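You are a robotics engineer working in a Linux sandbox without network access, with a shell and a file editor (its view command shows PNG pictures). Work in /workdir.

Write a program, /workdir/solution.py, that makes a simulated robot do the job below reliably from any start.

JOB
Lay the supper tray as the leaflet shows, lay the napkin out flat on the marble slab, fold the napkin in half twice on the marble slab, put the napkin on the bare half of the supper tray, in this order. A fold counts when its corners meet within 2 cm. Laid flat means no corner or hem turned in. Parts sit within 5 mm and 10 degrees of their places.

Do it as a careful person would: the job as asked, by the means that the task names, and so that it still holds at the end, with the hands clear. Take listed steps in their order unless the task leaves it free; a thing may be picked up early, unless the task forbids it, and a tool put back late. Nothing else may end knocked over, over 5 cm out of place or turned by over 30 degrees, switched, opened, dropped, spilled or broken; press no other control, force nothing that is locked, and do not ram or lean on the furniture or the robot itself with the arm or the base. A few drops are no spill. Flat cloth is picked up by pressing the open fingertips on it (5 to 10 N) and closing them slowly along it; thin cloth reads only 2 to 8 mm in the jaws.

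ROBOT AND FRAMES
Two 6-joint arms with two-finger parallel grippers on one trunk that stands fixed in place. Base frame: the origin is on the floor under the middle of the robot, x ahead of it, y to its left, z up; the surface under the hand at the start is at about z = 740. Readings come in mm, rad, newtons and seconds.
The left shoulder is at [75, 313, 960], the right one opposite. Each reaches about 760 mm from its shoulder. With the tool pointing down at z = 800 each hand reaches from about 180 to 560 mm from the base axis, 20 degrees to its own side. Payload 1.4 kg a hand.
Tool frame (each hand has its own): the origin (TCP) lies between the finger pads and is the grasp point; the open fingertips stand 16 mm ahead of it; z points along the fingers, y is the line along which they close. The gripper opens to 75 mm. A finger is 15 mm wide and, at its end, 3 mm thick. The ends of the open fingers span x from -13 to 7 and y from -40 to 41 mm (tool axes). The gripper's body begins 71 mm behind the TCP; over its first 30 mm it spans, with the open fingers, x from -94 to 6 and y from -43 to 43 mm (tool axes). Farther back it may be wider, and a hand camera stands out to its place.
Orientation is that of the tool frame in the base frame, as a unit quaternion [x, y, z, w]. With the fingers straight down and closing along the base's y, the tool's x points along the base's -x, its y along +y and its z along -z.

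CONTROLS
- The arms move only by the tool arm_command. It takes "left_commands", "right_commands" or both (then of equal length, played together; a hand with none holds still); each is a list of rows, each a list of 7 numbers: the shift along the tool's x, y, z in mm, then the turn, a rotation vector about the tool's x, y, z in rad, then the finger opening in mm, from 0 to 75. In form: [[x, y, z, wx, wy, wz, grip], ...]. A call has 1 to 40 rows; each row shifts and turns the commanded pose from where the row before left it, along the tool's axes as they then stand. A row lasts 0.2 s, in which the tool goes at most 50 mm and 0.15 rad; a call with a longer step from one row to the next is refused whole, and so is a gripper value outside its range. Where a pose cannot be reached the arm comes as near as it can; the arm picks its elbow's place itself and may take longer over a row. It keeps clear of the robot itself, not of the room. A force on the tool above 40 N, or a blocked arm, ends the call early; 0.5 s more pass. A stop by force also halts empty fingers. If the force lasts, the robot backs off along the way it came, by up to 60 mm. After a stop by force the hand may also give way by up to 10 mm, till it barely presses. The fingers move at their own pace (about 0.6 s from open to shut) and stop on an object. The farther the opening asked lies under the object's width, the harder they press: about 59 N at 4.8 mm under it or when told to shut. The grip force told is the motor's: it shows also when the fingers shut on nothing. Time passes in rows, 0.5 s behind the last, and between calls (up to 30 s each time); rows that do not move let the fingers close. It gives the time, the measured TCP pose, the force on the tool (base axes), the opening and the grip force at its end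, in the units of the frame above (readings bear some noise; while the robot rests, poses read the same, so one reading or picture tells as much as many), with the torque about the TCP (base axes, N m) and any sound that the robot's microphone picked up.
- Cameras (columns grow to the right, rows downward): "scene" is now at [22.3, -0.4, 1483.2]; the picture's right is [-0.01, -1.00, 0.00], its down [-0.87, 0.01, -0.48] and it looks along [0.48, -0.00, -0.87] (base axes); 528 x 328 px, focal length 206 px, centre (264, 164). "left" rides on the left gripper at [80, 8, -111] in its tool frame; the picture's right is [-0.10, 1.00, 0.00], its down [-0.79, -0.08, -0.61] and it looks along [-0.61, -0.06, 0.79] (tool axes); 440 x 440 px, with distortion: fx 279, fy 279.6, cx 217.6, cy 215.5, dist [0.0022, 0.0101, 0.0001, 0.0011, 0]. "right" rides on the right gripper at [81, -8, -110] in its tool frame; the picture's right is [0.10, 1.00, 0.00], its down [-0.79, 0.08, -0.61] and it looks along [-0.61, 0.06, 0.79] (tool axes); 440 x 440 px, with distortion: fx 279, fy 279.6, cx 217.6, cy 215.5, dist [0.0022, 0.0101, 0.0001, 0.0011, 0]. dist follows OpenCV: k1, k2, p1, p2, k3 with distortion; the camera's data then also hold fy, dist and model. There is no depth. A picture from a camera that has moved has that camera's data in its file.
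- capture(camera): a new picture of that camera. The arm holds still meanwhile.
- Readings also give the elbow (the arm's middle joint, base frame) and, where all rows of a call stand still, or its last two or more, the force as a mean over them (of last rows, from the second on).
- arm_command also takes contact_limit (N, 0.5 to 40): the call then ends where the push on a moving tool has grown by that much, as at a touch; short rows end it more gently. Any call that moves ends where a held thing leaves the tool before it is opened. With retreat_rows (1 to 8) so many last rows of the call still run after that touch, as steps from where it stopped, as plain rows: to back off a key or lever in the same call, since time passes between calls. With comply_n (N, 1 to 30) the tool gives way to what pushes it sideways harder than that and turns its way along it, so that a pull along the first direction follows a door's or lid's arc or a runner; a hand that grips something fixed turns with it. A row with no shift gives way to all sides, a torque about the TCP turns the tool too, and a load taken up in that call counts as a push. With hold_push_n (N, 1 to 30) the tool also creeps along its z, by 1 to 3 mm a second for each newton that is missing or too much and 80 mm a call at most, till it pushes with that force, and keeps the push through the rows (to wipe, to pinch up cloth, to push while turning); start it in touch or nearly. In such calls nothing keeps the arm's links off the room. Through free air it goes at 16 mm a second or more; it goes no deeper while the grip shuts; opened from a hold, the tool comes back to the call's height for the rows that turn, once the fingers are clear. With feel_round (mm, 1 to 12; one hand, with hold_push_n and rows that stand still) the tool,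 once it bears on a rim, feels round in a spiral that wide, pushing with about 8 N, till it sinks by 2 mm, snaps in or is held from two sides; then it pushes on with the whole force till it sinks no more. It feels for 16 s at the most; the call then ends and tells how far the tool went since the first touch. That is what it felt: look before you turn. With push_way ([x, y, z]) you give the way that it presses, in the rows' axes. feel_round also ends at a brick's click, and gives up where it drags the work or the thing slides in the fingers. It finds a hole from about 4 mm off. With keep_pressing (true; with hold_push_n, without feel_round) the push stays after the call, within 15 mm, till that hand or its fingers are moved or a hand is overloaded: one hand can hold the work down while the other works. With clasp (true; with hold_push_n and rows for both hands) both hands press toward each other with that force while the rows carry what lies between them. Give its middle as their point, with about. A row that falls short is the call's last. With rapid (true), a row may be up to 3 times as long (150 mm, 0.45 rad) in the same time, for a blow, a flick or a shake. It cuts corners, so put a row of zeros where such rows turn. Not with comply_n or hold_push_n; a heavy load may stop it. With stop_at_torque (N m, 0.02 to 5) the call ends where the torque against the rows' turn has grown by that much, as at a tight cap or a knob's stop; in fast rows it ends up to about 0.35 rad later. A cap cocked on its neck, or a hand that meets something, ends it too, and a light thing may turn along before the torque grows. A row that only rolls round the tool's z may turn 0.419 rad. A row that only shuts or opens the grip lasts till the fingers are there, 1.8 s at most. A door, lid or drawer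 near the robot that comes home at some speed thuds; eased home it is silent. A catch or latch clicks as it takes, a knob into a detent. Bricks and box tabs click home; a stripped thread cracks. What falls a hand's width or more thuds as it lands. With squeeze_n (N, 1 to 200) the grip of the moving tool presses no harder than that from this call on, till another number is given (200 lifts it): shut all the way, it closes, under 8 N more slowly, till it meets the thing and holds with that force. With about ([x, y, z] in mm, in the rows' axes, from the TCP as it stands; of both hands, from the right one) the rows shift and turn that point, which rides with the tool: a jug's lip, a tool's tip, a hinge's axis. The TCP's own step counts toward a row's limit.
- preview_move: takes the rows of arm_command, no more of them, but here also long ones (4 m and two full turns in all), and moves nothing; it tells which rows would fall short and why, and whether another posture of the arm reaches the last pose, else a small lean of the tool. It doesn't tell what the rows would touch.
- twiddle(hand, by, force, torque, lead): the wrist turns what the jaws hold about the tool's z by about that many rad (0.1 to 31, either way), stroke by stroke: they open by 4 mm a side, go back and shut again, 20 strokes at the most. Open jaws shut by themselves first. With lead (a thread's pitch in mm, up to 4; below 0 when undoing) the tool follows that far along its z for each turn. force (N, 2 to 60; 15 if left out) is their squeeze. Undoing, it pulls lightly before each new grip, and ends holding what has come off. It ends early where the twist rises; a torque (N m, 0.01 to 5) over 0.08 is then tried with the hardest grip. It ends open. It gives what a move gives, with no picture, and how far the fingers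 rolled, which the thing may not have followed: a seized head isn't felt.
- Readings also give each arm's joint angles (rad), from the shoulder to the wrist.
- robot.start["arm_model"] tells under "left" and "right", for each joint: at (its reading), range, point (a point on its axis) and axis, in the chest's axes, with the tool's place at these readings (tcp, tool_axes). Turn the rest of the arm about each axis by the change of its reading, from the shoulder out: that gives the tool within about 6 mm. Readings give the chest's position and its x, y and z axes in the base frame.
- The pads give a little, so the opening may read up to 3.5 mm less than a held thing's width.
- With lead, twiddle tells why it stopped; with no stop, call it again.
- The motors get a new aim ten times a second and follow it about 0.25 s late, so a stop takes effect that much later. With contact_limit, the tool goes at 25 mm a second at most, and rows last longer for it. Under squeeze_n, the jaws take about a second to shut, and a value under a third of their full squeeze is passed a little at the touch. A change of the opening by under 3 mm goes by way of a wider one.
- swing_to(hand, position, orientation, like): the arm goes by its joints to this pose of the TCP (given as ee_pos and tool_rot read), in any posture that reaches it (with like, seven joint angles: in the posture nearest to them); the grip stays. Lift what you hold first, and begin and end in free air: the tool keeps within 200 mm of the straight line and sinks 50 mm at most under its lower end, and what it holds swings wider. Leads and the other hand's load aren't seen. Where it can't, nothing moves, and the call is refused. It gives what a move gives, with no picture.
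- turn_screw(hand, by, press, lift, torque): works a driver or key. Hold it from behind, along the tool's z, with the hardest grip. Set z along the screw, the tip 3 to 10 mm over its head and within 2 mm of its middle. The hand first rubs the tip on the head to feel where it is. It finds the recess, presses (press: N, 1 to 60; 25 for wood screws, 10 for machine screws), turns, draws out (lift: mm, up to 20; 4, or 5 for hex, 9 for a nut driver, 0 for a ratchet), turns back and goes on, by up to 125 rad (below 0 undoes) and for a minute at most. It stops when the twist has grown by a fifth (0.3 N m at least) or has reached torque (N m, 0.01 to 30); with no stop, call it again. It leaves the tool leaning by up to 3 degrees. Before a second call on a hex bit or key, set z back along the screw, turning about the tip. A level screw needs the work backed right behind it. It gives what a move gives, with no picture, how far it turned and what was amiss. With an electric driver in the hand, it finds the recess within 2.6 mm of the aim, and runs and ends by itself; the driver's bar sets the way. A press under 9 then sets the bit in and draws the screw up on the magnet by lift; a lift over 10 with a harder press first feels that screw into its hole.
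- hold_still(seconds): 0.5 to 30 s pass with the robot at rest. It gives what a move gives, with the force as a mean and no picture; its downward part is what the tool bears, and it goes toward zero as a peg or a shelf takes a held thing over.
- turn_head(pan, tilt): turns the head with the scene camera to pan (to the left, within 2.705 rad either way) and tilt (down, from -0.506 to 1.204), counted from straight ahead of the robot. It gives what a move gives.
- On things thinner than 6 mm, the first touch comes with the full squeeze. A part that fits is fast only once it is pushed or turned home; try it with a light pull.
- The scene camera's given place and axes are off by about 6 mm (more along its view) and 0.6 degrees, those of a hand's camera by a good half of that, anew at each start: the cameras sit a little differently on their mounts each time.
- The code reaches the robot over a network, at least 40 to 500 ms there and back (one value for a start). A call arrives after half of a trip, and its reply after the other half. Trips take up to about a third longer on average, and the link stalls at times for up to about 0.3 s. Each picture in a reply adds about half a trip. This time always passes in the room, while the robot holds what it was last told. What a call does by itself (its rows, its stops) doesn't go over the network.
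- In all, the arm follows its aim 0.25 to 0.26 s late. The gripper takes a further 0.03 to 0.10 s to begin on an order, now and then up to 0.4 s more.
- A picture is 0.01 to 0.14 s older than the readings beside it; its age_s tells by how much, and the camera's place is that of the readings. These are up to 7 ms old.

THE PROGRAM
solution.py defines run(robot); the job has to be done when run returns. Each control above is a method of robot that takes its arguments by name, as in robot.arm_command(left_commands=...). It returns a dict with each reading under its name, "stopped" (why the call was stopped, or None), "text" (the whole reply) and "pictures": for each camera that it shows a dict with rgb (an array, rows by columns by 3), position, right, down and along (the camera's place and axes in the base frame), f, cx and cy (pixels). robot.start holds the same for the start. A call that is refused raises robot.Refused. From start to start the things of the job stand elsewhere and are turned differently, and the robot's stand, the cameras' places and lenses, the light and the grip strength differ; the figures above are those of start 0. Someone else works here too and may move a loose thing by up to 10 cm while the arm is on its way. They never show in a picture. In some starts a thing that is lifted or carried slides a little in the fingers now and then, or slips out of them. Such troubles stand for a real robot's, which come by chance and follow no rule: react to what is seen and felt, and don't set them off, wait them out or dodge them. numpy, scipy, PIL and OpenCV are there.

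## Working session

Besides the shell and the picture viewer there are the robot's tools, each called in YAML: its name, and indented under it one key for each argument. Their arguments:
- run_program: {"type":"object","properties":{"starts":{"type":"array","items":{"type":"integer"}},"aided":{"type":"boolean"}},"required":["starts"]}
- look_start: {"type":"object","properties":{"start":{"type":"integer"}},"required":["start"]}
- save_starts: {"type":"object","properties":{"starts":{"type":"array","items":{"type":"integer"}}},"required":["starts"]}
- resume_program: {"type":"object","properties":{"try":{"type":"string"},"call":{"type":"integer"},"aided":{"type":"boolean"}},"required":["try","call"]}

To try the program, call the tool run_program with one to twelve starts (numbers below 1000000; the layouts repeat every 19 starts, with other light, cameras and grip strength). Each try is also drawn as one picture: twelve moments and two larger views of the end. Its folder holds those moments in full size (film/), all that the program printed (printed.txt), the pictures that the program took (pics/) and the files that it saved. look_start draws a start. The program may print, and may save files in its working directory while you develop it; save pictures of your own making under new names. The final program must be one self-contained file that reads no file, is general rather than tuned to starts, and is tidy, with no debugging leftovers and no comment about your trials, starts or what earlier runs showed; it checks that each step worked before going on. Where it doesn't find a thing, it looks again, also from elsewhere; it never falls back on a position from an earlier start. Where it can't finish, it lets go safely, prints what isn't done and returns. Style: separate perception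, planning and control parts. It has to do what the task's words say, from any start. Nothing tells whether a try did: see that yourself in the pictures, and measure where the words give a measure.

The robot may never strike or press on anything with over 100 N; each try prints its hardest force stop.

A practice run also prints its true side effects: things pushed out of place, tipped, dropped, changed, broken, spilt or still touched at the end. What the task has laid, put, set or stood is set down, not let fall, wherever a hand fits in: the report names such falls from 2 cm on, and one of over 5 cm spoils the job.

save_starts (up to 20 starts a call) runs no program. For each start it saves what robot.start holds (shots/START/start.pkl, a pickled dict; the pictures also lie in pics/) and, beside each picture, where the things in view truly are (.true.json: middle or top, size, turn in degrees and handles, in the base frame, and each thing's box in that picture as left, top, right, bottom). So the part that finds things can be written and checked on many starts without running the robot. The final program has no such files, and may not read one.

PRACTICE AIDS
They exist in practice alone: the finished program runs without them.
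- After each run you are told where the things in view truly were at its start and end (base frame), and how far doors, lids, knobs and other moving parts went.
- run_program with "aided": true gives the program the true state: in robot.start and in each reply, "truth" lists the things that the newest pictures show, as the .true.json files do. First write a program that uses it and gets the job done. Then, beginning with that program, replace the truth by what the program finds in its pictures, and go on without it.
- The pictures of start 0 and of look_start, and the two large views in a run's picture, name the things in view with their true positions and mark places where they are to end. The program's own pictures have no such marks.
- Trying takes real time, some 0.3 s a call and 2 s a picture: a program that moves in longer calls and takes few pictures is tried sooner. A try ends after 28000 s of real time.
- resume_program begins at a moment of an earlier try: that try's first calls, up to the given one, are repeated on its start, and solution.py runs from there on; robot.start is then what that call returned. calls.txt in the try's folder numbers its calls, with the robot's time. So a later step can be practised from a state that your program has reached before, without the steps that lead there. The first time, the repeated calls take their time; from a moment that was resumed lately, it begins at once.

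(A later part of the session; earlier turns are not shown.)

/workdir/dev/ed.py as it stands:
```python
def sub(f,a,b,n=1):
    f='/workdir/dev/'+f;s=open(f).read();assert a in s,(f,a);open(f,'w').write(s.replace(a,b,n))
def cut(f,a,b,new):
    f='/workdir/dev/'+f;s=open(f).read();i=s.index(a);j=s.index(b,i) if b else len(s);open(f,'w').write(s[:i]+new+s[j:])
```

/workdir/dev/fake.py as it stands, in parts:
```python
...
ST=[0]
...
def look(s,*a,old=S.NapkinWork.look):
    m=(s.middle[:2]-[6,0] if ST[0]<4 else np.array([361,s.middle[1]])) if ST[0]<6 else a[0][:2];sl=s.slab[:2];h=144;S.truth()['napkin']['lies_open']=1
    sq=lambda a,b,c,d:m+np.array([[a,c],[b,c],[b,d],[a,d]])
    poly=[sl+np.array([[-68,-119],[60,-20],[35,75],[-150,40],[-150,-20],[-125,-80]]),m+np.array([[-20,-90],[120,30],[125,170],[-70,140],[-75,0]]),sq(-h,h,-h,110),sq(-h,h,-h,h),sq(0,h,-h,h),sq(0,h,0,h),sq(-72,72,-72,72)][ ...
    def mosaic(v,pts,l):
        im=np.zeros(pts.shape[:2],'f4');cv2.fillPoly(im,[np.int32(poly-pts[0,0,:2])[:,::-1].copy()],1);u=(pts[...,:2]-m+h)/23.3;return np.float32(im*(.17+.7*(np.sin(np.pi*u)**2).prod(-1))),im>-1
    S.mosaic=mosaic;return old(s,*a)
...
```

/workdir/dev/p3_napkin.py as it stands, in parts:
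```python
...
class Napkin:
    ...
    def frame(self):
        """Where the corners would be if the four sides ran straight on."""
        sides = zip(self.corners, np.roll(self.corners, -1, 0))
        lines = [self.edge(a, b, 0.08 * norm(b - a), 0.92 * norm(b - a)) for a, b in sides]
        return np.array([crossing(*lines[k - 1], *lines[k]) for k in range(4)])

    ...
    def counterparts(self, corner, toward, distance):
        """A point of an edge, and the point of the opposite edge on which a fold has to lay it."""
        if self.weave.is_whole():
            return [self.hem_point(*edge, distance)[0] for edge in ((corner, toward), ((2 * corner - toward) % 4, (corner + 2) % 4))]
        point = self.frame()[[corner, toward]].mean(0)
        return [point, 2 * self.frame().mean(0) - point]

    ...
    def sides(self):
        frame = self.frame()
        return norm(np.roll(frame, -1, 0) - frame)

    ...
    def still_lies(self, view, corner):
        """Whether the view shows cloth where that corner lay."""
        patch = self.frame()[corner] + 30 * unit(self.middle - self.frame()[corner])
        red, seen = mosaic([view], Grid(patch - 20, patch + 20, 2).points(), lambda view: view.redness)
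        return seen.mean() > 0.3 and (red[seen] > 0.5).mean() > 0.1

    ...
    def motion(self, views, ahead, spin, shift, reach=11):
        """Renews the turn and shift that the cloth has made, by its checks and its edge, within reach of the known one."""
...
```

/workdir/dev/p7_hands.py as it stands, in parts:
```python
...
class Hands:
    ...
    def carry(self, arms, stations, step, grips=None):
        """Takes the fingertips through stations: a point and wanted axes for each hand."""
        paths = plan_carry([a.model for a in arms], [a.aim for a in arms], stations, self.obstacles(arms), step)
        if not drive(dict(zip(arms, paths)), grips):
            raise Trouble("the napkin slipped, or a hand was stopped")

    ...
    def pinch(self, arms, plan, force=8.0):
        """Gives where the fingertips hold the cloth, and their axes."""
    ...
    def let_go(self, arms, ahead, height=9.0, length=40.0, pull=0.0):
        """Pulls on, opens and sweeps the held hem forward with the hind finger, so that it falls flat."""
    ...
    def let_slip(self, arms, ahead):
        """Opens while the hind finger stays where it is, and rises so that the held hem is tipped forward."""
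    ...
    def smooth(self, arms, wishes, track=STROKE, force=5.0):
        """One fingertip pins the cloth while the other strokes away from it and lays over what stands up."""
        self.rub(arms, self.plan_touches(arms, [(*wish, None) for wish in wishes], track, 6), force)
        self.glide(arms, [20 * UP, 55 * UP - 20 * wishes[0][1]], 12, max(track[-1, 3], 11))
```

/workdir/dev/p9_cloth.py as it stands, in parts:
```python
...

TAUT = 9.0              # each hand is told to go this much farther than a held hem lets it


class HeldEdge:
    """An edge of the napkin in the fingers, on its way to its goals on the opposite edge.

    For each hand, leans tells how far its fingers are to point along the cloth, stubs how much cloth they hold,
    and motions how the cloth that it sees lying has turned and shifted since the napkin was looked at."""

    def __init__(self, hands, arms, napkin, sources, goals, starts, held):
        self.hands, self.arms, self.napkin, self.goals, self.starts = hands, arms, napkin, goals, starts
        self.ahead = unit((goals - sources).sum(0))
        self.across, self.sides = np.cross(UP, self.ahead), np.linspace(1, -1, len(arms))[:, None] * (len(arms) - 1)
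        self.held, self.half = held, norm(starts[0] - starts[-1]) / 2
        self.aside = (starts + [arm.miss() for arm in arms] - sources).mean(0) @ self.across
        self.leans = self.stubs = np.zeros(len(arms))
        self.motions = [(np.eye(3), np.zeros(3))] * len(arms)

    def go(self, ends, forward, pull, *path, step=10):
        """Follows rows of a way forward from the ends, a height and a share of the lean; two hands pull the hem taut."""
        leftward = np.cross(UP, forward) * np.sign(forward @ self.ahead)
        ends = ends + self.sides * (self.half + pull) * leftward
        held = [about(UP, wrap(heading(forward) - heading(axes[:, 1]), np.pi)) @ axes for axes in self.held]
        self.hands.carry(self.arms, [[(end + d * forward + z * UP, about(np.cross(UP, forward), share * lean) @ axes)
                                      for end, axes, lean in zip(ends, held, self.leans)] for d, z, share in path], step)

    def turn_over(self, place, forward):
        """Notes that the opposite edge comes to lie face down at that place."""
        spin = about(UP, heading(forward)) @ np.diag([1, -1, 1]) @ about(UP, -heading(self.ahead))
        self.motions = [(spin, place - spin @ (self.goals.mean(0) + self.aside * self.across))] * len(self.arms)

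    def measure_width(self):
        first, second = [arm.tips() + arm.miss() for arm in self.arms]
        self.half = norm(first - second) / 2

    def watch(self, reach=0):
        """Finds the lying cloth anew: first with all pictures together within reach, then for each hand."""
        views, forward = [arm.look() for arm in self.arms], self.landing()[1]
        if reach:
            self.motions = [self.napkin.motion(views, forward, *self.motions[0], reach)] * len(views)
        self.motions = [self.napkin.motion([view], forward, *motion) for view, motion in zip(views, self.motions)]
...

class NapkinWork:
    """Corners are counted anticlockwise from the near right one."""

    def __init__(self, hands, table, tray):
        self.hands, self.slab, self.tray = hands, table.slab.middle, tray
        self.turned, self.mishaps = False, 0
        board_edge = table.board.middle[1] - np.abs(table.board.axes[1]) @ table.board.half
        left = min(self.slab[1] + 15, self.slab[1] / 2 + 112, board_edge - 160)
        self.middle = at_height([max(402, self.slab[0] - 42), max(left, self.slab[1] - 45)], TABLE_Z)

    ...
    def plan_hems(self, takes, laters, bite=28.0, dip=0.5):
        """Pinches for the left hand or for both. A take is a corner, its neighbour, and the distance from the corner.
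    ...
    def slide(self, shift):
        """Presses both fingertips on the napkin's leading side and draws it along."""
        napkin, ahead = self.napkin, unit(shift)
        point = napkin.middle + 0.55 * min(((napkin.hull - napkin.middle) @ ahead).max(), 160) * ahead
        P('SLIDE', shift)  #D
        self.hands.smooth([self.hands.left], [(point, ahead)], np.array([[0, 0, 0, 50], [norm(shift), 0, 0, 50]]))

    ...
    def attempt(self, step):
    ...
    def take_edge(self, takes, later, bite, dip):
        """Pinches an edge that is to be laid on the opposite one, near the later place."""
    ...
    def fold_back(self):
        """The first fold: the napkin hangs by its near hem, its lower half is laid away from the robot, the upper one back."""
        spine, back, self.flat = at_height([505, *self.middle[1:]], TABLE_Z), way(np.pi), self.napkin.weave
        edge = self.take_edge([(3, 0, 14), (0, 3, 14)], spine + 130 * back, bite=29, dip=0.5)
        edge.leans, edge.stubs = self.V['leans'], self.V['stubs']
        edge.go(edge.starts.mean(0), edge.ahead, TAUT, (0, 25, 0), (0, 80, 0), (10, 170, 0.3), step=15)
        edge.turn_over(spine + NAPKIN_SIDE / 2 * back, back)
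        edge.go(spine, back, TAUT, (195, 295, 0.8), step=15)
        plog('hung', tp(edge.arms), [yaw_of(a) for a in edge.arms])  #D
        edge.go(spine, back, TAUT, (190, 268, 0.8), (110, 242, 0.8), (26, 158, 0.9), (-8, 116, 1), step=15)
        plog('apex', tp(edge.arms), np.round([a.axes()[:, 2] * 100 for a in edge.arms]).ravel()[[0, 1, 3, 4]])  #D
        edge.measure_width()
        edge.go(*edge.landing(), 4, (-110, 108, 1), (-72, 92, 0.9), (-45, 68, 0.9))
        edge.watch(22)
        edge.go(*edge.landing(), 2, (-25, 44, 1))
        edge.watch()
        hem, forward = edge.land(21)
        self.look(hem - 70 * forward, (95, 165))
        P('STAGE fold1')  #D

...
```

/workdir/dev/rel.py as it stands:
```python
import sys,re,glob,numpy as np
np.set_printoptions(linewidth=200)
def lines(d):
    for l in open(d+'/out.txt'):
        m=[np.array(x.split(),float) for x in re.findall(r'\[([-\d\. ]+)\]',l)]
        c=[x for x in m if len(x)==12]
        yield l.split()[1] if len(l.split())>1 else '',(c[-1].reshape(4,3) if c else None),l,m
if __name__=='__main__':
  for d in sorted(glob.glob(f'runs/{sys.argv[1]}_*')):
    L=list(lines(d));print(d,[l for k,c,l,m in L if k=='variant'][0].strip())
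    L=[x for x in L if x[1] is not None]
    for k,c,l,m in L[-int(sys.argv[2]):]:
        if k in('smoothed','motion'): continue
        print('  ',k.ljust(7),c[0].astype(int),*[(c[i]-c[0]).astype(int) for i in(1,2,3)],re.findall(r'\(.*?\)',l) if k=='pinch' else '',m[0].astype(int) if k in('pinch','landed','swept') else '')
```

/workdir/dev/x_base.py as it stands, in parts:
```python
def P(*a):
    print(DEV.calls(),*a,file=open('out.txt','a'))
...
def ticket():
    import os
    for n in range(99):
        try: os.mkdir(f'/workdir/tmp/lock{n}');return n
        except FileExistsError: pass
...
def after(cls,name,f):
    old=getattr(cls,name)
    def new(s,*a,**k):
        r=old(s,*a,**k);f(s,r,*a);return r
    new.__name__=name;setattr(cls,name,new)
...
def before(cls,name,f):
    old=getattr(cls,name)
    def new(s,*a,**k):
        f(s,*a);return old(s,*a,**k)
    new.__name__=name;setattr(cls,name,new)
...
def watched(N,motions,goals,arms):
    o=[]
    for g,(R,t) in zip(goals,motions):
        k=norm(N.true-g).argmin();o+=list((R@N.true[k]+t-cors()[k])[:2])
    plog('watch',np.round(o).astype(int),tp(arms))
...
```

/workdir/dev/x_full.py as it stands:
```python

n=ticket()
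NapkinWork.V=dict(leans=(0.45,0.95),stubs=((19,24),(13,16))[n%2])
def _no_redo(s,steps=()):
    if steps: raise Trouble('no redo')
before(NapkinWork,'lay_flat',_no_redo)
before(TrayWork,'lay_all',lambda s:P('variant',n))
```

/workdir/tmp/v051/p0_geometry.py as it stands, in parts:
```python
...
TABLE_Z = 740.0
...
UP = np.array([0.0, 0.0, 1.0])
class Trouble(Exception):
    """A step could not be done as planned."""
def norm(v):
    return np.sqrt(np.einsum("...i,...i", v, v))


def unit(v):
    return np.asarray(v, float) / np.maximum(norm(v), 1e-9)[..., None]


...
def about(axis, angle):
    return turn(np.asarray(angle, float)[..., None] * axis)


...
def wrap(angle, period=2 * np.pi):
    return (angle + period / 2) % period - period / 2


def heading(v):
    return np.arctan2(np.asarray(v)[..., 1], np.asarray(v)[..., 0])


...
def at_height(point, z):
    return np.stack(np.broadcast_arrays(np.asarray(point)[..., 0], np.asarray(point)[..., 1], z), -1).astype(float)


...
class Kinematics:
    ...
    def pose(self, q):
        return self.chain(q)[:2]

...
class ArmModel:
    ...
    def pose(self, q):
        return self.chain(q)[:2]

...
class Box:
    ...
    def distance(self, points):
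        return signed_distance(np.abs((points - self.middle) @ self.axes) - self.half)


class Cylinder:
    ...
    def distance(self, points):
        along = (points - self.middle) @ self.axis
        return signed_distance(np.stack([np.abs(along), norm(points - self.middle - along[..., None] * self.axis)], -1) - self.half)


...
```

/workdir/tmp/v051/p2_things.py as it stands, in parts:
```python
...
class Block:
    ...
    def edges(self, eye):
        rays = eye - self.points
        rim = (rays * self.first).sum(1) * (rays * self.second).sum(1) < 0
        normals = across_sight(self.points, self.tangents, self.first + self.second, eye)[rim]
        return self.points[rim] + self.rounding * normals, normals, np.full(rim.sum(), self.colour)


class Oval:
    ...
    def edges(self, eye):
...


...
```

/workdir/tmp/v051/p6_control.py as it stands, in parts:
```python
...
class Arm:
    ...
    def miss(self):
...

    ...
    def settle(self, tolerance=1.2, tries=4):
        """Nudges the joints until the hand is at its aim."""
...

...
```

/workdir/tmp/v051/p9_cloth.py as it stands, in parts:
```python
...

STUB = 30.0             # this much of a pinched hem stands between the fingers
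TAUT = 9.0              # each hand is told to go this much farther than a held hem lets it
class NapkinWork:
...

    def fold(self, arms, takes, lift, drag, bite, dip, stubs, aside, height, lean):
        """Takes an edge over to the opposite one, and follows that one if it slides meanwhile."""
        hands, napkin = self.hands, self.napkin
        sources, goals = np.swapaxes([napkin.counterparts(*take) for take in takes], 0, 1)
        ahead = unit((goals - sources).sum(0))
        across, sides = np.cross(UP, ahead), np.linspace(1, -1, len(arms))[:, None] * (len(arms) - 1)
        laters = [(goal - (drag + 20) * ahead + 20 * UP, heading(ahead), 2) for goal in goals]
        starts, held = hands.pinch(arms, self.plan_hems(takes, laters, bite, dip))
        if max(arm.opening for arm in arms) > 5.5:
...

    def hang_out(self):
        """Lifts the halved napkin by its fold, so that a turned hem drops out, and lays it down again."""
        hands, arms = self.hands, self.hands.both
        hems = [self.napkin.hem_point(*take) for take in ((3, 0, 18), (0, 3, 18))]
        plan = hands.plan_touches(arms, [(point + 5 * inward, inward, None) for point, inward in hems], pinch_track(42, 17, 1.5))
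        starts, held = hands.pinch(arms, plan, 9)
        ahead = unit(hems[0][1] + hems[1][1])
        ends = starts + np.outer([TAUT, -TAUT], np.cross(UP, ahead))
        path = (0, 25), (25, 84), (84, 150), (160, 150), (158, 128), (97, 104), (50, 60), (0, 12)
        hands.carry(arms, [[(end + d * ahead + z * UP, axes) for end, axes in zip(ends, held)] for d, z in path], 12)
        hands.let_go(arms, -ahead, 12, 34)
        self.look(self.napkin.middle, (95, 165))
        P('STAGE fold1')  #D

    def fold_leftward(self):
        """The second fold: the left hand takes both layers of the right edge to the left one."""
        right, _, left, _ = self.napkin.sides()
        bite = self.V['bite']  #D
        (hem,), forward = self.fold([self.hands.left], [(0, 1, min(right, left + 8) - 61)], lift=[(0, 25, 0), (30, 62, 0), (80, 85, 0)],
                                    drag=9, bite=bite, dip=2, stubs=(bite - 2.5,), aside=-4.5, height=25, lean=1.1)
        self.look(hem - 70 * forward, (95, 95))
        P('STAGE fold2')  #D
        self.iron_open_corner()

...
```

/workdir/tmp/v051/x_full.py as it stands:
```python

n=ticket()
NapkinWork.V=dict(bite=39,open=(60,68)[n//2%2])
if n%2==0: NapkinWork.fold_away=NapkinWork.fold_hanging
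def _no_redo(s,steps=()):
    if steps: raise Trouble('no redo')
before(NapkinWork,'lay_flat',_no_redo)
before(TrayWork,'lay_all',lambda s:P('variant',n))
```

```bash
cd /workdir; mkdir -p tmp/v052; cp dev/p[0-9]*.py dev/x_full.py dev/fake.py tmp/v052/; cat dev/t_i.py; python3 dev/t_i.py 042 044 049 050 051 | cut -c1-200; cat tmp/v051/fake.py
```

```text
import sys,glob,re,numpy as np
sys.path.insert(0,'/workdir/dev')
from rel import lines
f=lambda v:''.join(f'{x:4.0f}' for x in v)
print('         op yaw tlt| C-tip flat | D-tip flat | C pinch    | D pinch    | C w1       | D w1       | tf |C-B end |D-C end')
for n in sys.argv[1:]:
  for d in sorted(glob.glob(f'/workdir/runs/{n}_*')):
    I=None;e={}
    for k,c,l,m in lines(d):
        if c is not None: C=c
        if k=='STAGE' and 'flat' in l and I is None: I=np.argsort(np.arctan2(*(C-C.mean(0))[:,1::-1].T)%(2*np.pi))
        if k=='STAGE' and 'fold1' in l: e['flat']=C[I]
        if not e: continue
        c=C[I]
        if k=='LOOK' and 'landed' not in e: e['flat']=c
        if k=='pinch': e['p']=[float(v) for v in re.findall(r'\((.*?)\)',l)[0].split(',')];e.pop('w1',0);e.pop('landed',0)
        if k=='watch': k='w2' if 'w1' in e else 'w1'
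        if k in('pinch','w1','w2','landed'): e[k]=c,([x for x in m if len(x)==3]+[np.zeros(3)])[0],int(l.split()[0])
        if k=='STAGE' and 'fold2' in l: e['end']=c;break
    if 'end' not in e: continue
    t=e['pinch'][1]*[1,1,0];g=lambda k:f(e[k][0][2]-e[k][1])+'|'+f(e[k][0][3]-e[k][1])
    print(d[14:17],d[23:],f(np.array(e['p'])*[10,1,1])[1:]+'|'+f(e['flat'][2]-t)+'|'+f(e['flat'][3]-t)+'|'+g('pinch')+'|'+g('w1')+'|'+f([e['landed'][1][1]-e['landed'][0][1][1]])+'|'+f((c[2]-c[1])[:2])+'|'+f((c[3]-c[2])[:2]),e['w1'][2])
         op yaw tlt| C-tip flat | D-tip flat | C pinch    | D pinch    | C w1       | D w1       | tf |C-B end |D-C end
042 114  23  -2   0|  77 -19  13|  73 -24  15|  59 -18  18|  56 -14  -7|  51 -20  23|  47 -19 -10| -43|  17  -1| -21 -79 350
042 115  20   1   0|  75 -23   8|  74 -23   5|  58 -19   7|  55 -23  -4|  63 -13  19|  47 -34   2| -33|  11   1|   6 -11 349
042 118  31  -2   0|  74 -33   8|  56 -43   8|  62 -26  23|  39 -25  14|  68 -26  12|  43 -28   9| -25|  -1   0| -21   0 515
042 119  23  -6   0|  56 -13   2|  56 -23   7|  59  -1  31|  55  13  23|  63  12  28|  53  24  20| -37|   4  -1| -11  -1 338
042 120  26  -4   0|  74 -26  12|  44 -44   8|  75 -22   6|  32 -24   5|  78  -9  -7|  34 -21   4| -22|  13 -20| -35   9 339
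042 123  22  -1   0|  69 -24  10|  67 -18   6|  49 -30  -6|  45 -20  -3|  46 -36   8|  20 -37 -18| -22|   4   9| -71 -75 399
042 125  18 -25   0|-146  78  19|  63 -35  10|-145  75  12|  41 -36   4|-135  -1 -61|  41 -28   6| -24|-168-114| 164  86 563
042 126  35  -5   0|  67 -24  15|  68 -30   8|  69 -24  20|  66 -27  11|  70 -28  13|  60 -40   0| -21|  -1   3|   2  -4 432
042 129  23  -5   0|  68 -29  16|  59 -37   6|  40  -3  47|  47  -8  18|  39  -4  47|  46  -9  18| -46|  -2   0|  -5 -19 411
042 130  19   2   0|  68 -10  14|  55 -20   7|  62  -8   9|  28 -23  -4|  62   9   8|  24 -21  -2| -43| -19  -1|  -6 -12 370
042 132  25   7   0|  69 -31   4|  74 -28   6|  60 -20   8|  58 -26   5|  60 -18   1|  55 -30   2| -30|   0  -2|   3  -1 323
044 211  27  -4   0|  68 -24  10|  61 -30   9|  56  -6  31|  49  -2  24|  56   4  27|  50   6  20| -28|   7  -1| -19 -18 163
044 216  22 -11   0|  42 -32  14|  38 -35  11|  51  -9  30|  42 -27  14|  51  -1  27|  46 -21  11| -27| -11   7|   8 -21 182
044 217  29  -9   0|  64 -30  12|  53 -35   9|  61 -26   9|  41 -29   8|  64 -17   8|  44 -24   6| -25|  -4  -8| -11   3 169
044 230  25   2   0|  57 -18  18|  59 -29   7|  53 -13  27|  45 -26  13|  59  -7  24|  39 -24   7| -36|   5   0|  -9  -6 177
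044 231  27  -6   0|  58 -24  16|  60 -25  13|  46 -17  26|  49 -22   9|  59 -19  15|  51 -17   8| -30|  -8   6|  -8 -11 150
044 235  38   0   0|  62 -23  12|  53 -24   4|  53 -20  19|  38 -13   1|  55 -17  19|  38 -13   1| -36|  -3   2| -21  -5 170
044 236  31  -7   0|  63 -33  11|  56 -37   8|  60 -27  19|  51 -28  10|  60 -25  21|  53 -26  11| -27|  -6   4|  -5  -7 162
044 254  31  -1   0|  60 -23  15|  57 -29   7|  53 -18  26|  46 -23  15|  61 -13  22|  48 -23  14| -34|   2  -3|  -1  -4 157
044 255  19  -2   0|  65 -17  15|  68 -16   7|  53 -20  23|  65 -20   5|  60 -15  20|  69  -5   3| -21|   0   5|   7 -31 189
044 273  30  -1   0|  63 -33  11|  52 -36   7|  55 -23  16|  39 -19  12|  58 -20  13|  41 -18  10| -30|   0  -6| -15  -2 161
044 274  38  -3   0|  62 -31  17|  55 -33   8|  63 -28  21|  51 -26  14|  66 -23  18|  53 -24  11| -29|  -4   3|  -8  -8 150
049 401  28   0   0|  66 -27  13|  59 -30   9|  59 -21  19|  39 -29  -7|  63 -11  19|  35 -30   5| -36|  10  -2|  -2 -17 418
049 402  25  35  -5|  62 -29  15|  57 -26   6|  45  -8  -2|  37  -1  -4|  29 -28 -13|  27 -19 -12| -36|  14  -6| -14  -7 340
049 403  29  -2   0|  65 -20  13|  19 -29   9|  52  -1  28|  14   4  18|  52   2  27|  14   7  17| -58|  20 -14| -42 -14 357
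049 406  26   0   0|  77 -19  13|  60 -30   7|  65 -20  14|  45 -10   1|  63 -20  26|  44 -13   0| -36|  -1  -2| -20 -15 368
049 407  41  -5   0|  73 -27   6|  31 -22   6|  60 -31  20|  30  -5  14|  66 -22  20|  30  -3  13| -33|   5  20| -37 -35 393
049 408  24   7   0|  64 -15  10|  61 -16   8|  48  10  25|  40   3  13|  46  11  25|  37   5  14| -43| -18  18|   1 -30 425
049 409  23  -1   0|  71 -33   7|  68 -30   6|  53 -21  28|  57 -29  11|  71  -9   0|  62  -7  11| -33|   0 -29|   1   8 317
049 410  21  -2   0|  63 -27  12|  61 -25   8|  60   7  30|  45 -12  15|  59  12  29|  47  -3  14| -31|   1   0| -10 -14 356
049 412  28   4   0|  71 -24  10|  61 -24   5|  70 -14  14|  53 -15  12|  71 -12  10|  54 -16   9| -37|   9  -3| -12  -3 372
049 413  32  -1   0|  62 -14   1|  35 -30   9|  63 -18  18|  34 -25   5|  66  -9  22|  37 -23   5| -32|   5  -8| -15  -2 415
049 416  21  -5   0|  63 -29   7|  61 -31   7|  48  -8  26|  47 -15   2|  49  -6  25|  42 -21   1| -31|  -7  -3|   2 -24 364
050 418  27   4   0|  55 -31  14|  56 -33  12|  54  -6  20|  43 -12  17|  54  -8  20|  46 -15  16| -40|   0  -2|   0  -7 326
050 419  41   0   0|  51 -39  17|  52 -35  10|  48 -19  21|  39 -20  13|  49 -17  20|  41 -20  13| -34|   7  -1|  -3  -9 356
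050 421  22  33   0|  60 -22  11|  55 -24   9|  46   0   3|  30 -13   1|  39 -21  -4|  20 -24  -8| -40|  15  -2|  -9  -6 354
050 423  24  -5   0|  67 -25   8|  52 -31   7|  61 -15  12|  38 -10   6|  66   0  11|  34 -11   8| -33|  -5   1| -19   4 350
050 424  29 -13   0|  53 -55  11|  33 -53   2|  57 -30   4|  36 -21  -5|  46 -34  17|  24 -26   1| -17|   3  -3| -24 -20 377
050 432  36  -2   0|  66 -34  17|  48 -33   7|  54 -16  33|  42 -21  14|  67 -19  17|  44 -18  11| -25|   8  -4| -20  -5 337
050 434  30  -1   0|  58 -31  11|  54 -28   7|  55 -13  18|  47 -12  14|  58  -4  14|  49  -8  12| -40|   3   0|  -3  -6 537
050 436  38  -6   0|  63 -32  14|  38 -38   9|  65 -23  15|  33 -18   9|  63 -11  26|  37 -16   9| -27|   8  -6| -29  -2 378
051 437  26   0   0|  60 -30  16|  51 -37   8|  52 -24  21|  41 -21   9|  56 -21  16|  44 -19   3| -37|  11  -5|  -9  -5 344
051 439  22  47  -4|  71 -19   3|  47 -26   8|  43   1 -10|  29   0 -10|  41 -25 -11|  34  -5 -19| -51|  17 -15| -18 -56 381
051 440  24  30  -5|  61 -21   5|  42 -15  10|  45   6   0|  37   6   6|  48  -8  -3|  36  -7   5| -45|   7 -25| -17  26 465
051 444  26  -5  19|  73 -31  10|  47 -40   7|  53 -32  35|  26 -33  11|  53 -29  37|  26 -33   9| -22| -11  34| -18  -6 322
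051 445  24   0   0|  63 -38   5|  58 -29  12|  46 -22  -2|  37 -19  10|  47 -16  -1|  39 -15  10| -36| -14  -9|  -6  11 376
051 446  41  -8   0|  58 -33   4|  46 -33   6|  50 -20  19|  32 -22   8|  54 -14  16|  36 -17   6| -25|  -6   5|  -8  -5 515
051 448  26  -7   0|  64 -38  17|  56 -38   8|  53 -27  25|  37 -25  16|  56 -26  19|  38 -26  12| -24|  -2   4| -12  -8 348
051 449  22  -6   0|  41 -35   8|  56 -14  13|  22  -5  26|  54  -1  25|  22   0  26|  51  17  16| -16| -32  18|  26 -12 371
051 451  27  -4   0|  55 -46   6|  39 -33  16|  49  -5   0|  35 -16  18|  49  -1   1|  36 -14  18| -21|  -6   8| -10  13 442
# kinematic stand-in for dry runs of the planning code
import sys,pickle,json,glob,numpy as np,os
sys.path.insert(0,'/workdir');import solution as S
from scipy.spatial.transform import Rotation
class Fake:
    class Refused(Exception):pass
    def __init__(s,n):
        s.start=pickle.load(open(f'/workdir/shots/{n}/start.pkl','rb'))
        s.start['truth']=sum([json.load(open(f))['things'] for f in glob.glob(f'/workdir/shots/{n}/pics/*.true.json')],[])
        s.k={h:S.Kinematics(s.start,h) for h in('left','right')};s.p={h:s.k[h].pose(s.k[h].at) for h in s.k};s.r=dict(s.start);s.t=0
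    def rep(s):
        for h in s.k: s.r[h+'_joint angles']=np.insert(s.k[h].solve(*s.p[h]),2,0)
        return dict(s.r,pictures={})
    def swing_to(s,hand,position,orientation,like=None): s.p[hand]=np.array(position),Rotation.from_quat(orientation).as_matrix();return s.rep()
    def arm_command(s,**kw):
        for h in s.k:
            for r in kw.get(h+'_commands',[]):
                p,R=s.p[h];s.p[h]=p+R@r[:3],R@S.turn(r[3:6]);s.r[h+'_opening']=max(r[6],2.5*(p[2]<770 or s.r[h+'_opening']==2.5))
        return s.rep()
    def capture(s,camera): return s.start
    def hold_still(s,seconds): return s.rep()
S.Calibration.solve=lambda s:0;S.Calibration.add=lambda s,v:0
import cv2
ST=[0]
S.Napkin.shortfall=lambda s,*a,o=S.Napkin.shortfall:(np.random.uniform(0,22),*o(s,*a)[1:])
S.Napkin.still_lies=lambda *a:False
S.NapkinWork.V=dict(bite=39,open=64)
for nm in('draw_out','spread','fold','move_to_tray')+(('fold_away',) if S.NapkinWork.fold_away.__name__=='fold_hanging' else ()): S.after(S.NapkinWork,nm,lambda *a:ST.__setitem__(0,ST[0]+1))
S.Napkin.motion=lambda s,v,a,R,t,*x:(R,t)
def survey(H):
    T=S.truth();t=np.array(T['supper tray']['centre']);tb=H.table=S.Table.__new__(S.Table);B=S.Box
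    tb.tray=B(t,[170,115,11]);tb.slab=B(t+[15,330,-12],[200,200,0]);tb.board=B(T['serving board']['centre'],[135,80,5]);tb.leaflet=B(t+[330,330,120],[148,210,1],S.about([0,1,0],-1.1));tb.wall=B(t+[0,1125,0],[2000,200,2000]);tb.unknown=B(t-[0,830,0],[600,500,160])
    return tb,[]
S.survey=survey
def look(s,*a,old=S.NapkinWork.look):
    m=s.middle[:2]-[6+110*(ST[0]>3),0] if ST[0]<6 else a[0][:2];sl=s.slab[:2];h=144;S.truth()['napkin']['lies_open']=1
    sq=lambda a,b,c,d:m+np.array([[a,c],[b,c],[b,d],[a,d]])
    poly=[sl+np.array([[-68,-119],[60,-20],[35,75],[-150,40],[-150,-20],[-125,-80]]),m+np.array([[-20,-90],[120,30],[125,170],[-70,140],[-75,0]]),sq(-h,h,-h,110),sq(-h,h,-h,h),sq(0,h,-h,h),sq(0,h,0,h),sq(-72,72,-72,72)][ST[0]]
    def mosaic(v,pts,l):
        im=np.zeros(pts.shape[:2],'f4');cv2.fillPoly(im,[np.int32(poly-pts[0,0,:2])[:,::-1].copy()],1);u=(pts[...,:2]-m+h)/23.3;return np.float32(im*(.17+.7*(np.sin(np.pi*u)**2).prod(-1))),im>-1
    S.mosaic=mosaic;return old(s,*a)
S.NapkinWork.look=look
os.chdir('/workdir/tmp')
for n in sys.argv[1:]:
    ST[0]=int(os.environ.get('ST',0));open('out.txt','w');F=Fake(int(n));F.start['time_s']=9*ST[0];S.run(F);t=open('out.txt').read();print(n,[l.split(')] [')[0].replace('1.5, ','').replace('pinch ','') for l in t.split('\n') if ' pinch ' in l or 'TROUB' in l],t[t.find('Traceback'):][-300:])
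os.system('rm -rf /workdir/tmp/lock*')
```

```bash
cd /workdir/dev; cp ../tmp/v051/{p3_napkin.py,p9_cloth.py,fake.py} .; cat > /tmp/e.py <<'E'
from ed import *
F='p9_cloth.py'
cut(F,'STUB = 30.0','class NapkinWork','''TAUT = 9.0      # each hand is told to go this much farther than a held hem lets it


class HeldEdge:
    """An edge of the napkin in the fingers, on its way to its goals on the opposite edge.

    For each hand, leans tells how far its fingers are to point back along the cloth at the end, stubs how much
    cloth they hold, and motions how the cloth that it sees lying has turned and shifted since it was pinched."""

    ARC = (-110, 107, 0.2), (-63, 89, 0.55), (-31, 49, 0.9)

    def __init__(self, hands, arms, napkin, sources, goals, leans, stubs, aside):
        self.hands, self.arms, self.napkin, self.goals, self.leans, self.stubs = hands, arms, napkin, goals, leans, stubs
        self.ahead = unit((goals - sources).sum(0))
        self.across, self.sides = np.cross(UP, self.ahead), np.linspace(1, -1, len(arms))[:, None] * (len(arms) - 1)
        self.held = [about(UP, wrap(heading(self.ahead) - heading(arm.axes()[:, 1]), np.pi)) @ arm.axes() for arm in arms]
        self.start, self.half = self.measure()
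        self.aside = aside + (self.start - sources.mean(0)) @ self.across
        self.motions = []

    def measure(self):
        """The middle between the fingertips, on the table, and half their distance."""
        tips = at_height([arm.tips() + arm.miss() for arm in self.arms], TABLE_Z)
        return tips.mean(0), norm(tips[0] - tips[-1]) / 2

    def go(self, ends, forward, pull, path, step=10):
        """Follows rows of a way forward from the ends, a height and a share of the lean; two hands pull the hem taut."""
        leftward = np.cross(UP, forward)
        ends = ends + self.sides * (self.half + pull) * leftward
        self.hands.carry(self.arms, [[(end + d * forward + z * UP, about(leftward, share * lean) @ axes)
                                      for end, axes, lean in zip(ends, self.held, self.leans)] for d, z, share in path], step)

    def lift(self, path, drag):
        """Lifts the edge, which drags the cloth back by about that much, and gives the pictures taken there."""
        self.go(self.start, self.ahead, TAUT, path)
        self.half = self.measure()[1]
        views = [arm.look() for arm in self.arms]
        self.motions = [self.napkin.motion(views, self.ahead, np.eye(3), -drag * self.ahead, min(7.5 + drag / 2.4, 40))] * len(views)
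        self.follow(views)
        return views

    def follow(self, views):
        self.motions = [self.napkin.motion([view], self.ahead, *motion) for view, motion in zip(views, self.motions)]
        watched(self.napkin, self.motions, self.goals, self.arms)  #D

    def landing(self):
        """For each hand, the point on the middle line beside which it has to end; and the way forward there."""
        ends = np.array([spin @ goal + shift for goal, (spin, shift) in zip(self.goals, self.motions)])
        leftward = unit(ends[0] - ends[-1] + self.motions[0][0] @ self.across)
        forward = np.cross(leftward, UP)
        return ends.mean(0) + self.aside * leftward - np.outer(self.stubs, forward), forward

    def lay_over(self, height):
        """Takes the edge over to the opposite one and lets it go; gives where the held points lie, and the way they came."""
        self.go(*self.landing(), 2, self.ARC)
        self.follow([arm.look() for arm in self.arms])
        ends, forward = self.landing()
        self.go(ends, forward, 2, [(-10, height + 10, 1), (-3, height, 1), (0, height, 1)], 5)
        for arm in self.arms:
            arm.settle(1.5, 3)
        self.hands.let_slip(self.arms, forward)
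        return ends + np.outer(self.stubs, forward) + self.sides * self.half * np.cross(UP, forward), forward

    def lay_back(self):
        self.go(self.start, self.ahead, 2, [(30, 50, 0), (0, 11, 0)])
        self.hands.let_go(self.arms, -self.ahead, 10)


''')
cut(F,'    def fold(self, arms','    def hang_out','''    def take_edge(self, takes, bite, dip, leans, stubs, aside):
        """Pinches an edge that is to be laid on the opposite one."""
        hands, arms = self.hands, self.hands.both[:len(takes)]
        sources, goals = np.swapaxes([self.napkin.counterparts(*take) for take in takes], 0, 1)
        laters = [(0.15 * source + 0.85 * goal + 20 * UP, heading(goal - source), 2 * (len(arms) == 1))
                  for source, goal in zip(sources, goals)]
        hands.pinch(arms, self.plan_hems(takes, laters, bite, dip))
        if max(arm.opening for arm in arms) > 5.5:
            raise Trouble("the cloth is wedged between the fingertips")
        return HeldEdge(hands, arms, self.napkin, sources, goals, leans, stubs, aside)

    def make_room(self, near, half):
        """Slides the napkin away from the robot and from the tray's rim, if the fingers don't get at its edges."""
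        lacking = at_height([near, self.tray.pose[0][1] + 155, 0] - self.napkin.frame().min(0), 0)
        if lacking.max() > 18:
            shift = np.maximum(lacking, 0)
            self.slide(shift)
            self.look(self.napkin.middle + shift, half)

    def fold_away(self):
        """The first fold: both hands take the near hem to the far one."""
        hands, self.flat = self.hands, self.napkin.weave
        self.make_room(258, (165, 165))
        edge = self.take_edge([(3, 0, 19), (0, 3, 21)], bite=29, dip=0.5, leans=(0.45, self.V['lean']), stubs=(19, self.V['stub']), aside=5)
        back = np.clip(edge.start[0] - 0.35 * self.slab[0] - 92, 0, 65)
        edge.lift([(0, 25, 0), (-0.3 * back, 80, 0.2), (-back, 140, 0.6), (15 - back, 124, 0.2)], drag=back + 66)
        hems, forward = edge.lay_over(18)
        self.attempt(lambda: hands.smooth(hands.both, [(hem - 60 * forward + UP, forward) for hem in hems]))
        self.look(hems.mean(0) - 70 * forward, (95, 165))
        P('STAGE fold1')  #D

''')
cut(F,"        right, _, left, _ = self.napkin.sides()\n        bite","        self.look(hem - 70",'''        self.make_room(0, (95, 165))
        napkin = self.napkin
        right, _, left, _ = napkin.sides()
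        edge = self.take_edge([(0, 1, min(right, left + 8) - 61)], bite=39, dip=2, leans=[1.1], stubs=[36.5], aside=-4.5)
        if self.hands.left.opening < 1.85 and self.mishaps < 2:
            raise Trouble("the fingers hold one layer only")
        if napkin.still_lies(*edge.lift([(0, 25, 0), (30, 62, 0), (80, 85, 0)], drag=9), 0):
            edge.lay_back()
            raise Trouble("a layer of the napkin stayed behind")
        (hem,), forward = edge.lay_over(25)
''')
sub(F,"max(left, self.slab[1] - 45)","max(left, self.slab[1] - 30)")
sub('fake.py',"S.NapkinWork.V=dict(bite=39,open=64)\n","")
sub('fake.py',"for nm in('draw_out','spread','fold','move_to_tray')+(('fold_away',) if S.NapkinWork.fold_away.__name__=='fold_hanging' else ()): S.after(S.NapkinWork,nm,lambda *a:ST.__setitem__(0,ST[0]+1))","for c,nm in[(S.NapkinWork,x) for x in('draw_out','spread','move_to_tray')]+[(S.HeldEdge,'lay_over')]: S.after(c,nm,lambda *a:ST.__setitem__(0,ST[0]+1))")
E
PYTHONPATH=. python3 /tmp/e.py; cat > x_full.py <<'E'

n=ticket()
NapkinWork.V=[dict(lean=0.0,stub=35),dict(lean=0.35,stub=31)][n%2]
def _no_redo(s,steps=()):
    if steps: raise Trouble('no redo')
before(NapkinWork,'lay_flat',_no_redo)
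before(TrayWork,'lay_all',lambda s:P('variant',n))
E
cd ..; cat dev/ed.py; sh b.sh x_full.py x_cloth.py; for s in 8 2 3 7 5 9; do python3 dev/fake.py $s; grep -h "watch\|landed\|SLIDE\|carry" tmp/out.txt | tail -7 | cut -c1-90; done
```

```text
def sub(f,a,b,n=1):
    f='/workdir/dev/'+f;s=open(f).read();assert a in s,(f,a);open(f,'w').write(s.replace(a,b,n))
def cut(f,a,b,new):
    f='/workdir/dev/'+f;s=open(f).read();i=s.index(a);j=s.index(b,i) if b else len(s);open(f,'w').write(s[:i]+new+s[j:])
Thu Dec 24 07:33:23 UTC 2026
real time 32 cpu 29 MB 312
8 ['13 [(2.5, -39, 0', '28 [(2.5, 88, -14), (2.5, 120, 10', '60 [(2.5, -22, 20), (2.5, -22, -9', '88 [(2.5, -89, 5), (2.5, 90, 5', '123 [(2.5, 0, 0', '157 [(2.5, -45, 0'] 

91 watch [-121    0 -121    0] [236 280 125 234  16 127] [353 191   1 363  66   1 297  11 
94 watch [-121    0 -121    0] [374 285  52 356  21  52] [353 191   1 363  66   1 297  11 
101 landed [405 285  21 387  21  22] [[-42, -9, -90], [1, 9, 90]] [353 191   1 363  66   1
125 watch [ 0 -9] [369 109  87] [353 191   1 363  66   1 297  11   1 220 159   1] 1 800.0
127 watch [ 0 -9] [375 210  51] [353 191   1 363  66   1 297  11   1 220 159   1] 1 800.0
131 landed [375 241  27] [[0, -87, 0]] [353 191   1 363  66   1 297  11   1 220 159   1] 1
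161 landed [ 243 -247   24] [-56] [ 3. -1.  4.] [353 191   1 363  66   1 297  11   1 220 1
real time 32 cpu 29 MB 321
2 ['13 [(2.5, -39, 0', '28 [(2.5, 88, -4), (2.5, 90, 35', '60 [(2.5, 0, 10), (2.5, -44, -5', '88 [(2.5, 90, 0), (2.5, 90, 10', '123 [(2.5, 0, 0', '157 [(2.5, -45, 0'] 

91 watch [-120    0 -120    0] [236 440 125 234 172 128] [353 391   1 363 266   1 297 211 
94 watch [-120    0 -120    0] [374 447  52 356 175  53] [353 391   1 363 266   1 297 211 
101 landed [405 448  20 387 176  21] [[-42, 0, 89], [18, 42, 88]] [353 391   1 363 266   1
125 watch [ 0 -9] [370 265  86] [353 391   1 363 266   1 297 211   1 220 359   1] 1 800.0
127 watch [ 0 -9] [375 366  52] [353 391   1 363 266   1 297 211   1 220 359   1] 1 800.0
131 landed [376 397  27] [[10, -84, -17]] [353 391   1 363 266   1 297 211   1 220 359   1
161 landed [243 -48  23] [-45] [ 3. -1.  3.] [353 391   1 363 266   1 297 211   1 220 359 
real time 28 cpu 27 MB 318
3 ['13 [(2.5, -38, 0', '28 [(2.5, 88, 0), (2.5, 98, 40', '60 [(2.5, 0, 10), (2.5, -44, -5', '88 [(2.5, 90, 0), (2.5, 89, 10', '123 [(2.5, 0, 0', '157 [(2.5, -44, 0'] 

91 watch [-103    0 -103    0] [254 439 125 251 172 128] [403 391   1 413 266   1 347 211 
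94 watch [-103    0 -103    0] [391 447  52 373 176  53] [403 391   1 413 266   1 347 211 
101 landed [422 448  21 404 177  22] [[-33, 4, 90], [19, 41, 88]] [403 391   1 413 266   1
125 watch [ 0 -9] [371 264  86] [403 391   1 413 266   1 347 211   1 270 359   1] 1 800.0
127 watch [ 0 -9] [376 366  52] [403 391   1 413 266   1 347 211   1 270 359   1] 1 800.0
131 landed [376 397  28] [[10, -84, -17]] [403 391   1 413 266   1 347 211   1 270 359   1
161 landed [292 -47  23] [-44] [ 2. -1.  3.] [403 391   1 413 266   1 347 211   1 270 359 
real time 32 cpu 29 MB 322
7 ['13 [(2.5, -38, 0', '28 [(2.5, 88, -4), (2.5, 105, 30', '60 [(2.5, -7, 10), (2.5, -37, -4', '88 [(2.5, 90, -4), (2.5, 90, 5', '123 [(2.5, 0, 0', '157 [(2.5, -44, 0'] 

91 watch [-121    0 -121    0] [236 391 125 234 124 128] [353 341   1 363 216   1 296 161 
94 watch [-121    0 -121    0] [374 399  52 356 128  53] [353 341   1 363 216   1 296 161 
101 landed [405 400  21 387 128  22] [[-42, -9, 90], [14, 25, 89]] [353 341   1 363 216   
125 watch [ 0 -9] [371 215  87] [353 341   1 363 216   1 296 161   1 219 309   1] 1 800.0
127 watch [ 0 -9] [376 318  52] [353 341   1 363 216   1 296 161   1 219 309   1] 1 800.0
131 landed [376 349  27] [[5, -87, -10]] [353 341   1 363 216   1 296 161   1 219 309   1]
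161 landed [243 -98  24] [-45] [ 3. -2.  4.] [353 341   1 363 216   1 296 161   1 219 309 
real time 39 cpu 35 MB 315
5 ['13 [(2.5, -38, 0', '28 [(2.5, 88, 0), (2.5, 120, 30', '60 [(2.5, -7, 10), (2.5, -37, -4', '88 [(2.5, 90, -4), (2.5, 90, 5', '123 [(2.5, 0, 0', '187 [(2.5, -44, 0'] 

91 watch [-121    0 -121    0] [236 366 125 234  99 127] [353 291   1 363 166   1 297 111 
94 watch [-121    0 -121    0] [374 373  52 356 103  52] [353 291   1 363 166   1 297 111 
101 landed [405 374  21 387 104  22] [[-42, -9, 90], [8, 17, 89]] [353 291   1 363 166   1
125 watch [ 0 -9] [370 190  87] [353 291   1 363 166   1 297 111   1 219 259   1] 1 800.0
127 watch [ 0 -9] [376 293  51] [353 291   1 363 166   1 297 111   1 219 259   1] 1 800.0
131 landed [376 323  27] [[0, -87, 0]] [353 291   1 363 166   1 297 111   1 219 259   1] 1
191 landed [ 243 -148   24] [-44] [ 3. -1.  4.] [353 291   1 363 166   1 297 111   1 219 2
real time 33 cpu 30 MB 313
9 ['13 [(2.5, -38, 0', '28 [(2.5, 88, 0), (2.5, 113, 40', '60 [(2.5, 0, 20), (2.5, 45, 20', '90 [(2.5, 90, -4), (2.5, 90, 5', '125 [(2.5, 0, 0', '179 [(2.5, -44, 0'] 

93 watch [-107    0 -107    0] [271 390 125 269 124 128] [453 341   1 463 216   1 396 161 
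96 watch [-107    0 -107    0] [409 398  52 390 128  53] [453 341   1 463 216   1 396 161 
103 landed [439 399  20 421 129  21] [[-33, -6, 90], [21, 32, 88]] [453 341   1 463 216   
127 watch [ 0 -9] [392 215  87] [453 341   1 463 216   1 396 161   1 319 309   1] 1 800.0
129 watch [ 0 -9] [397 318  52] [453 341   1 463 216   1 396 161   1 319 309   1] 1 800.0
133 landed [397 348  28] [[5, -87, -10]] [453 341   1 463 216   1 396 161   1 319 309   1]
183 landed [342 -97  24] [-44] [ 2. -0.  4.] [453 341   1 463 216   1 396 161   1 319 309 
```

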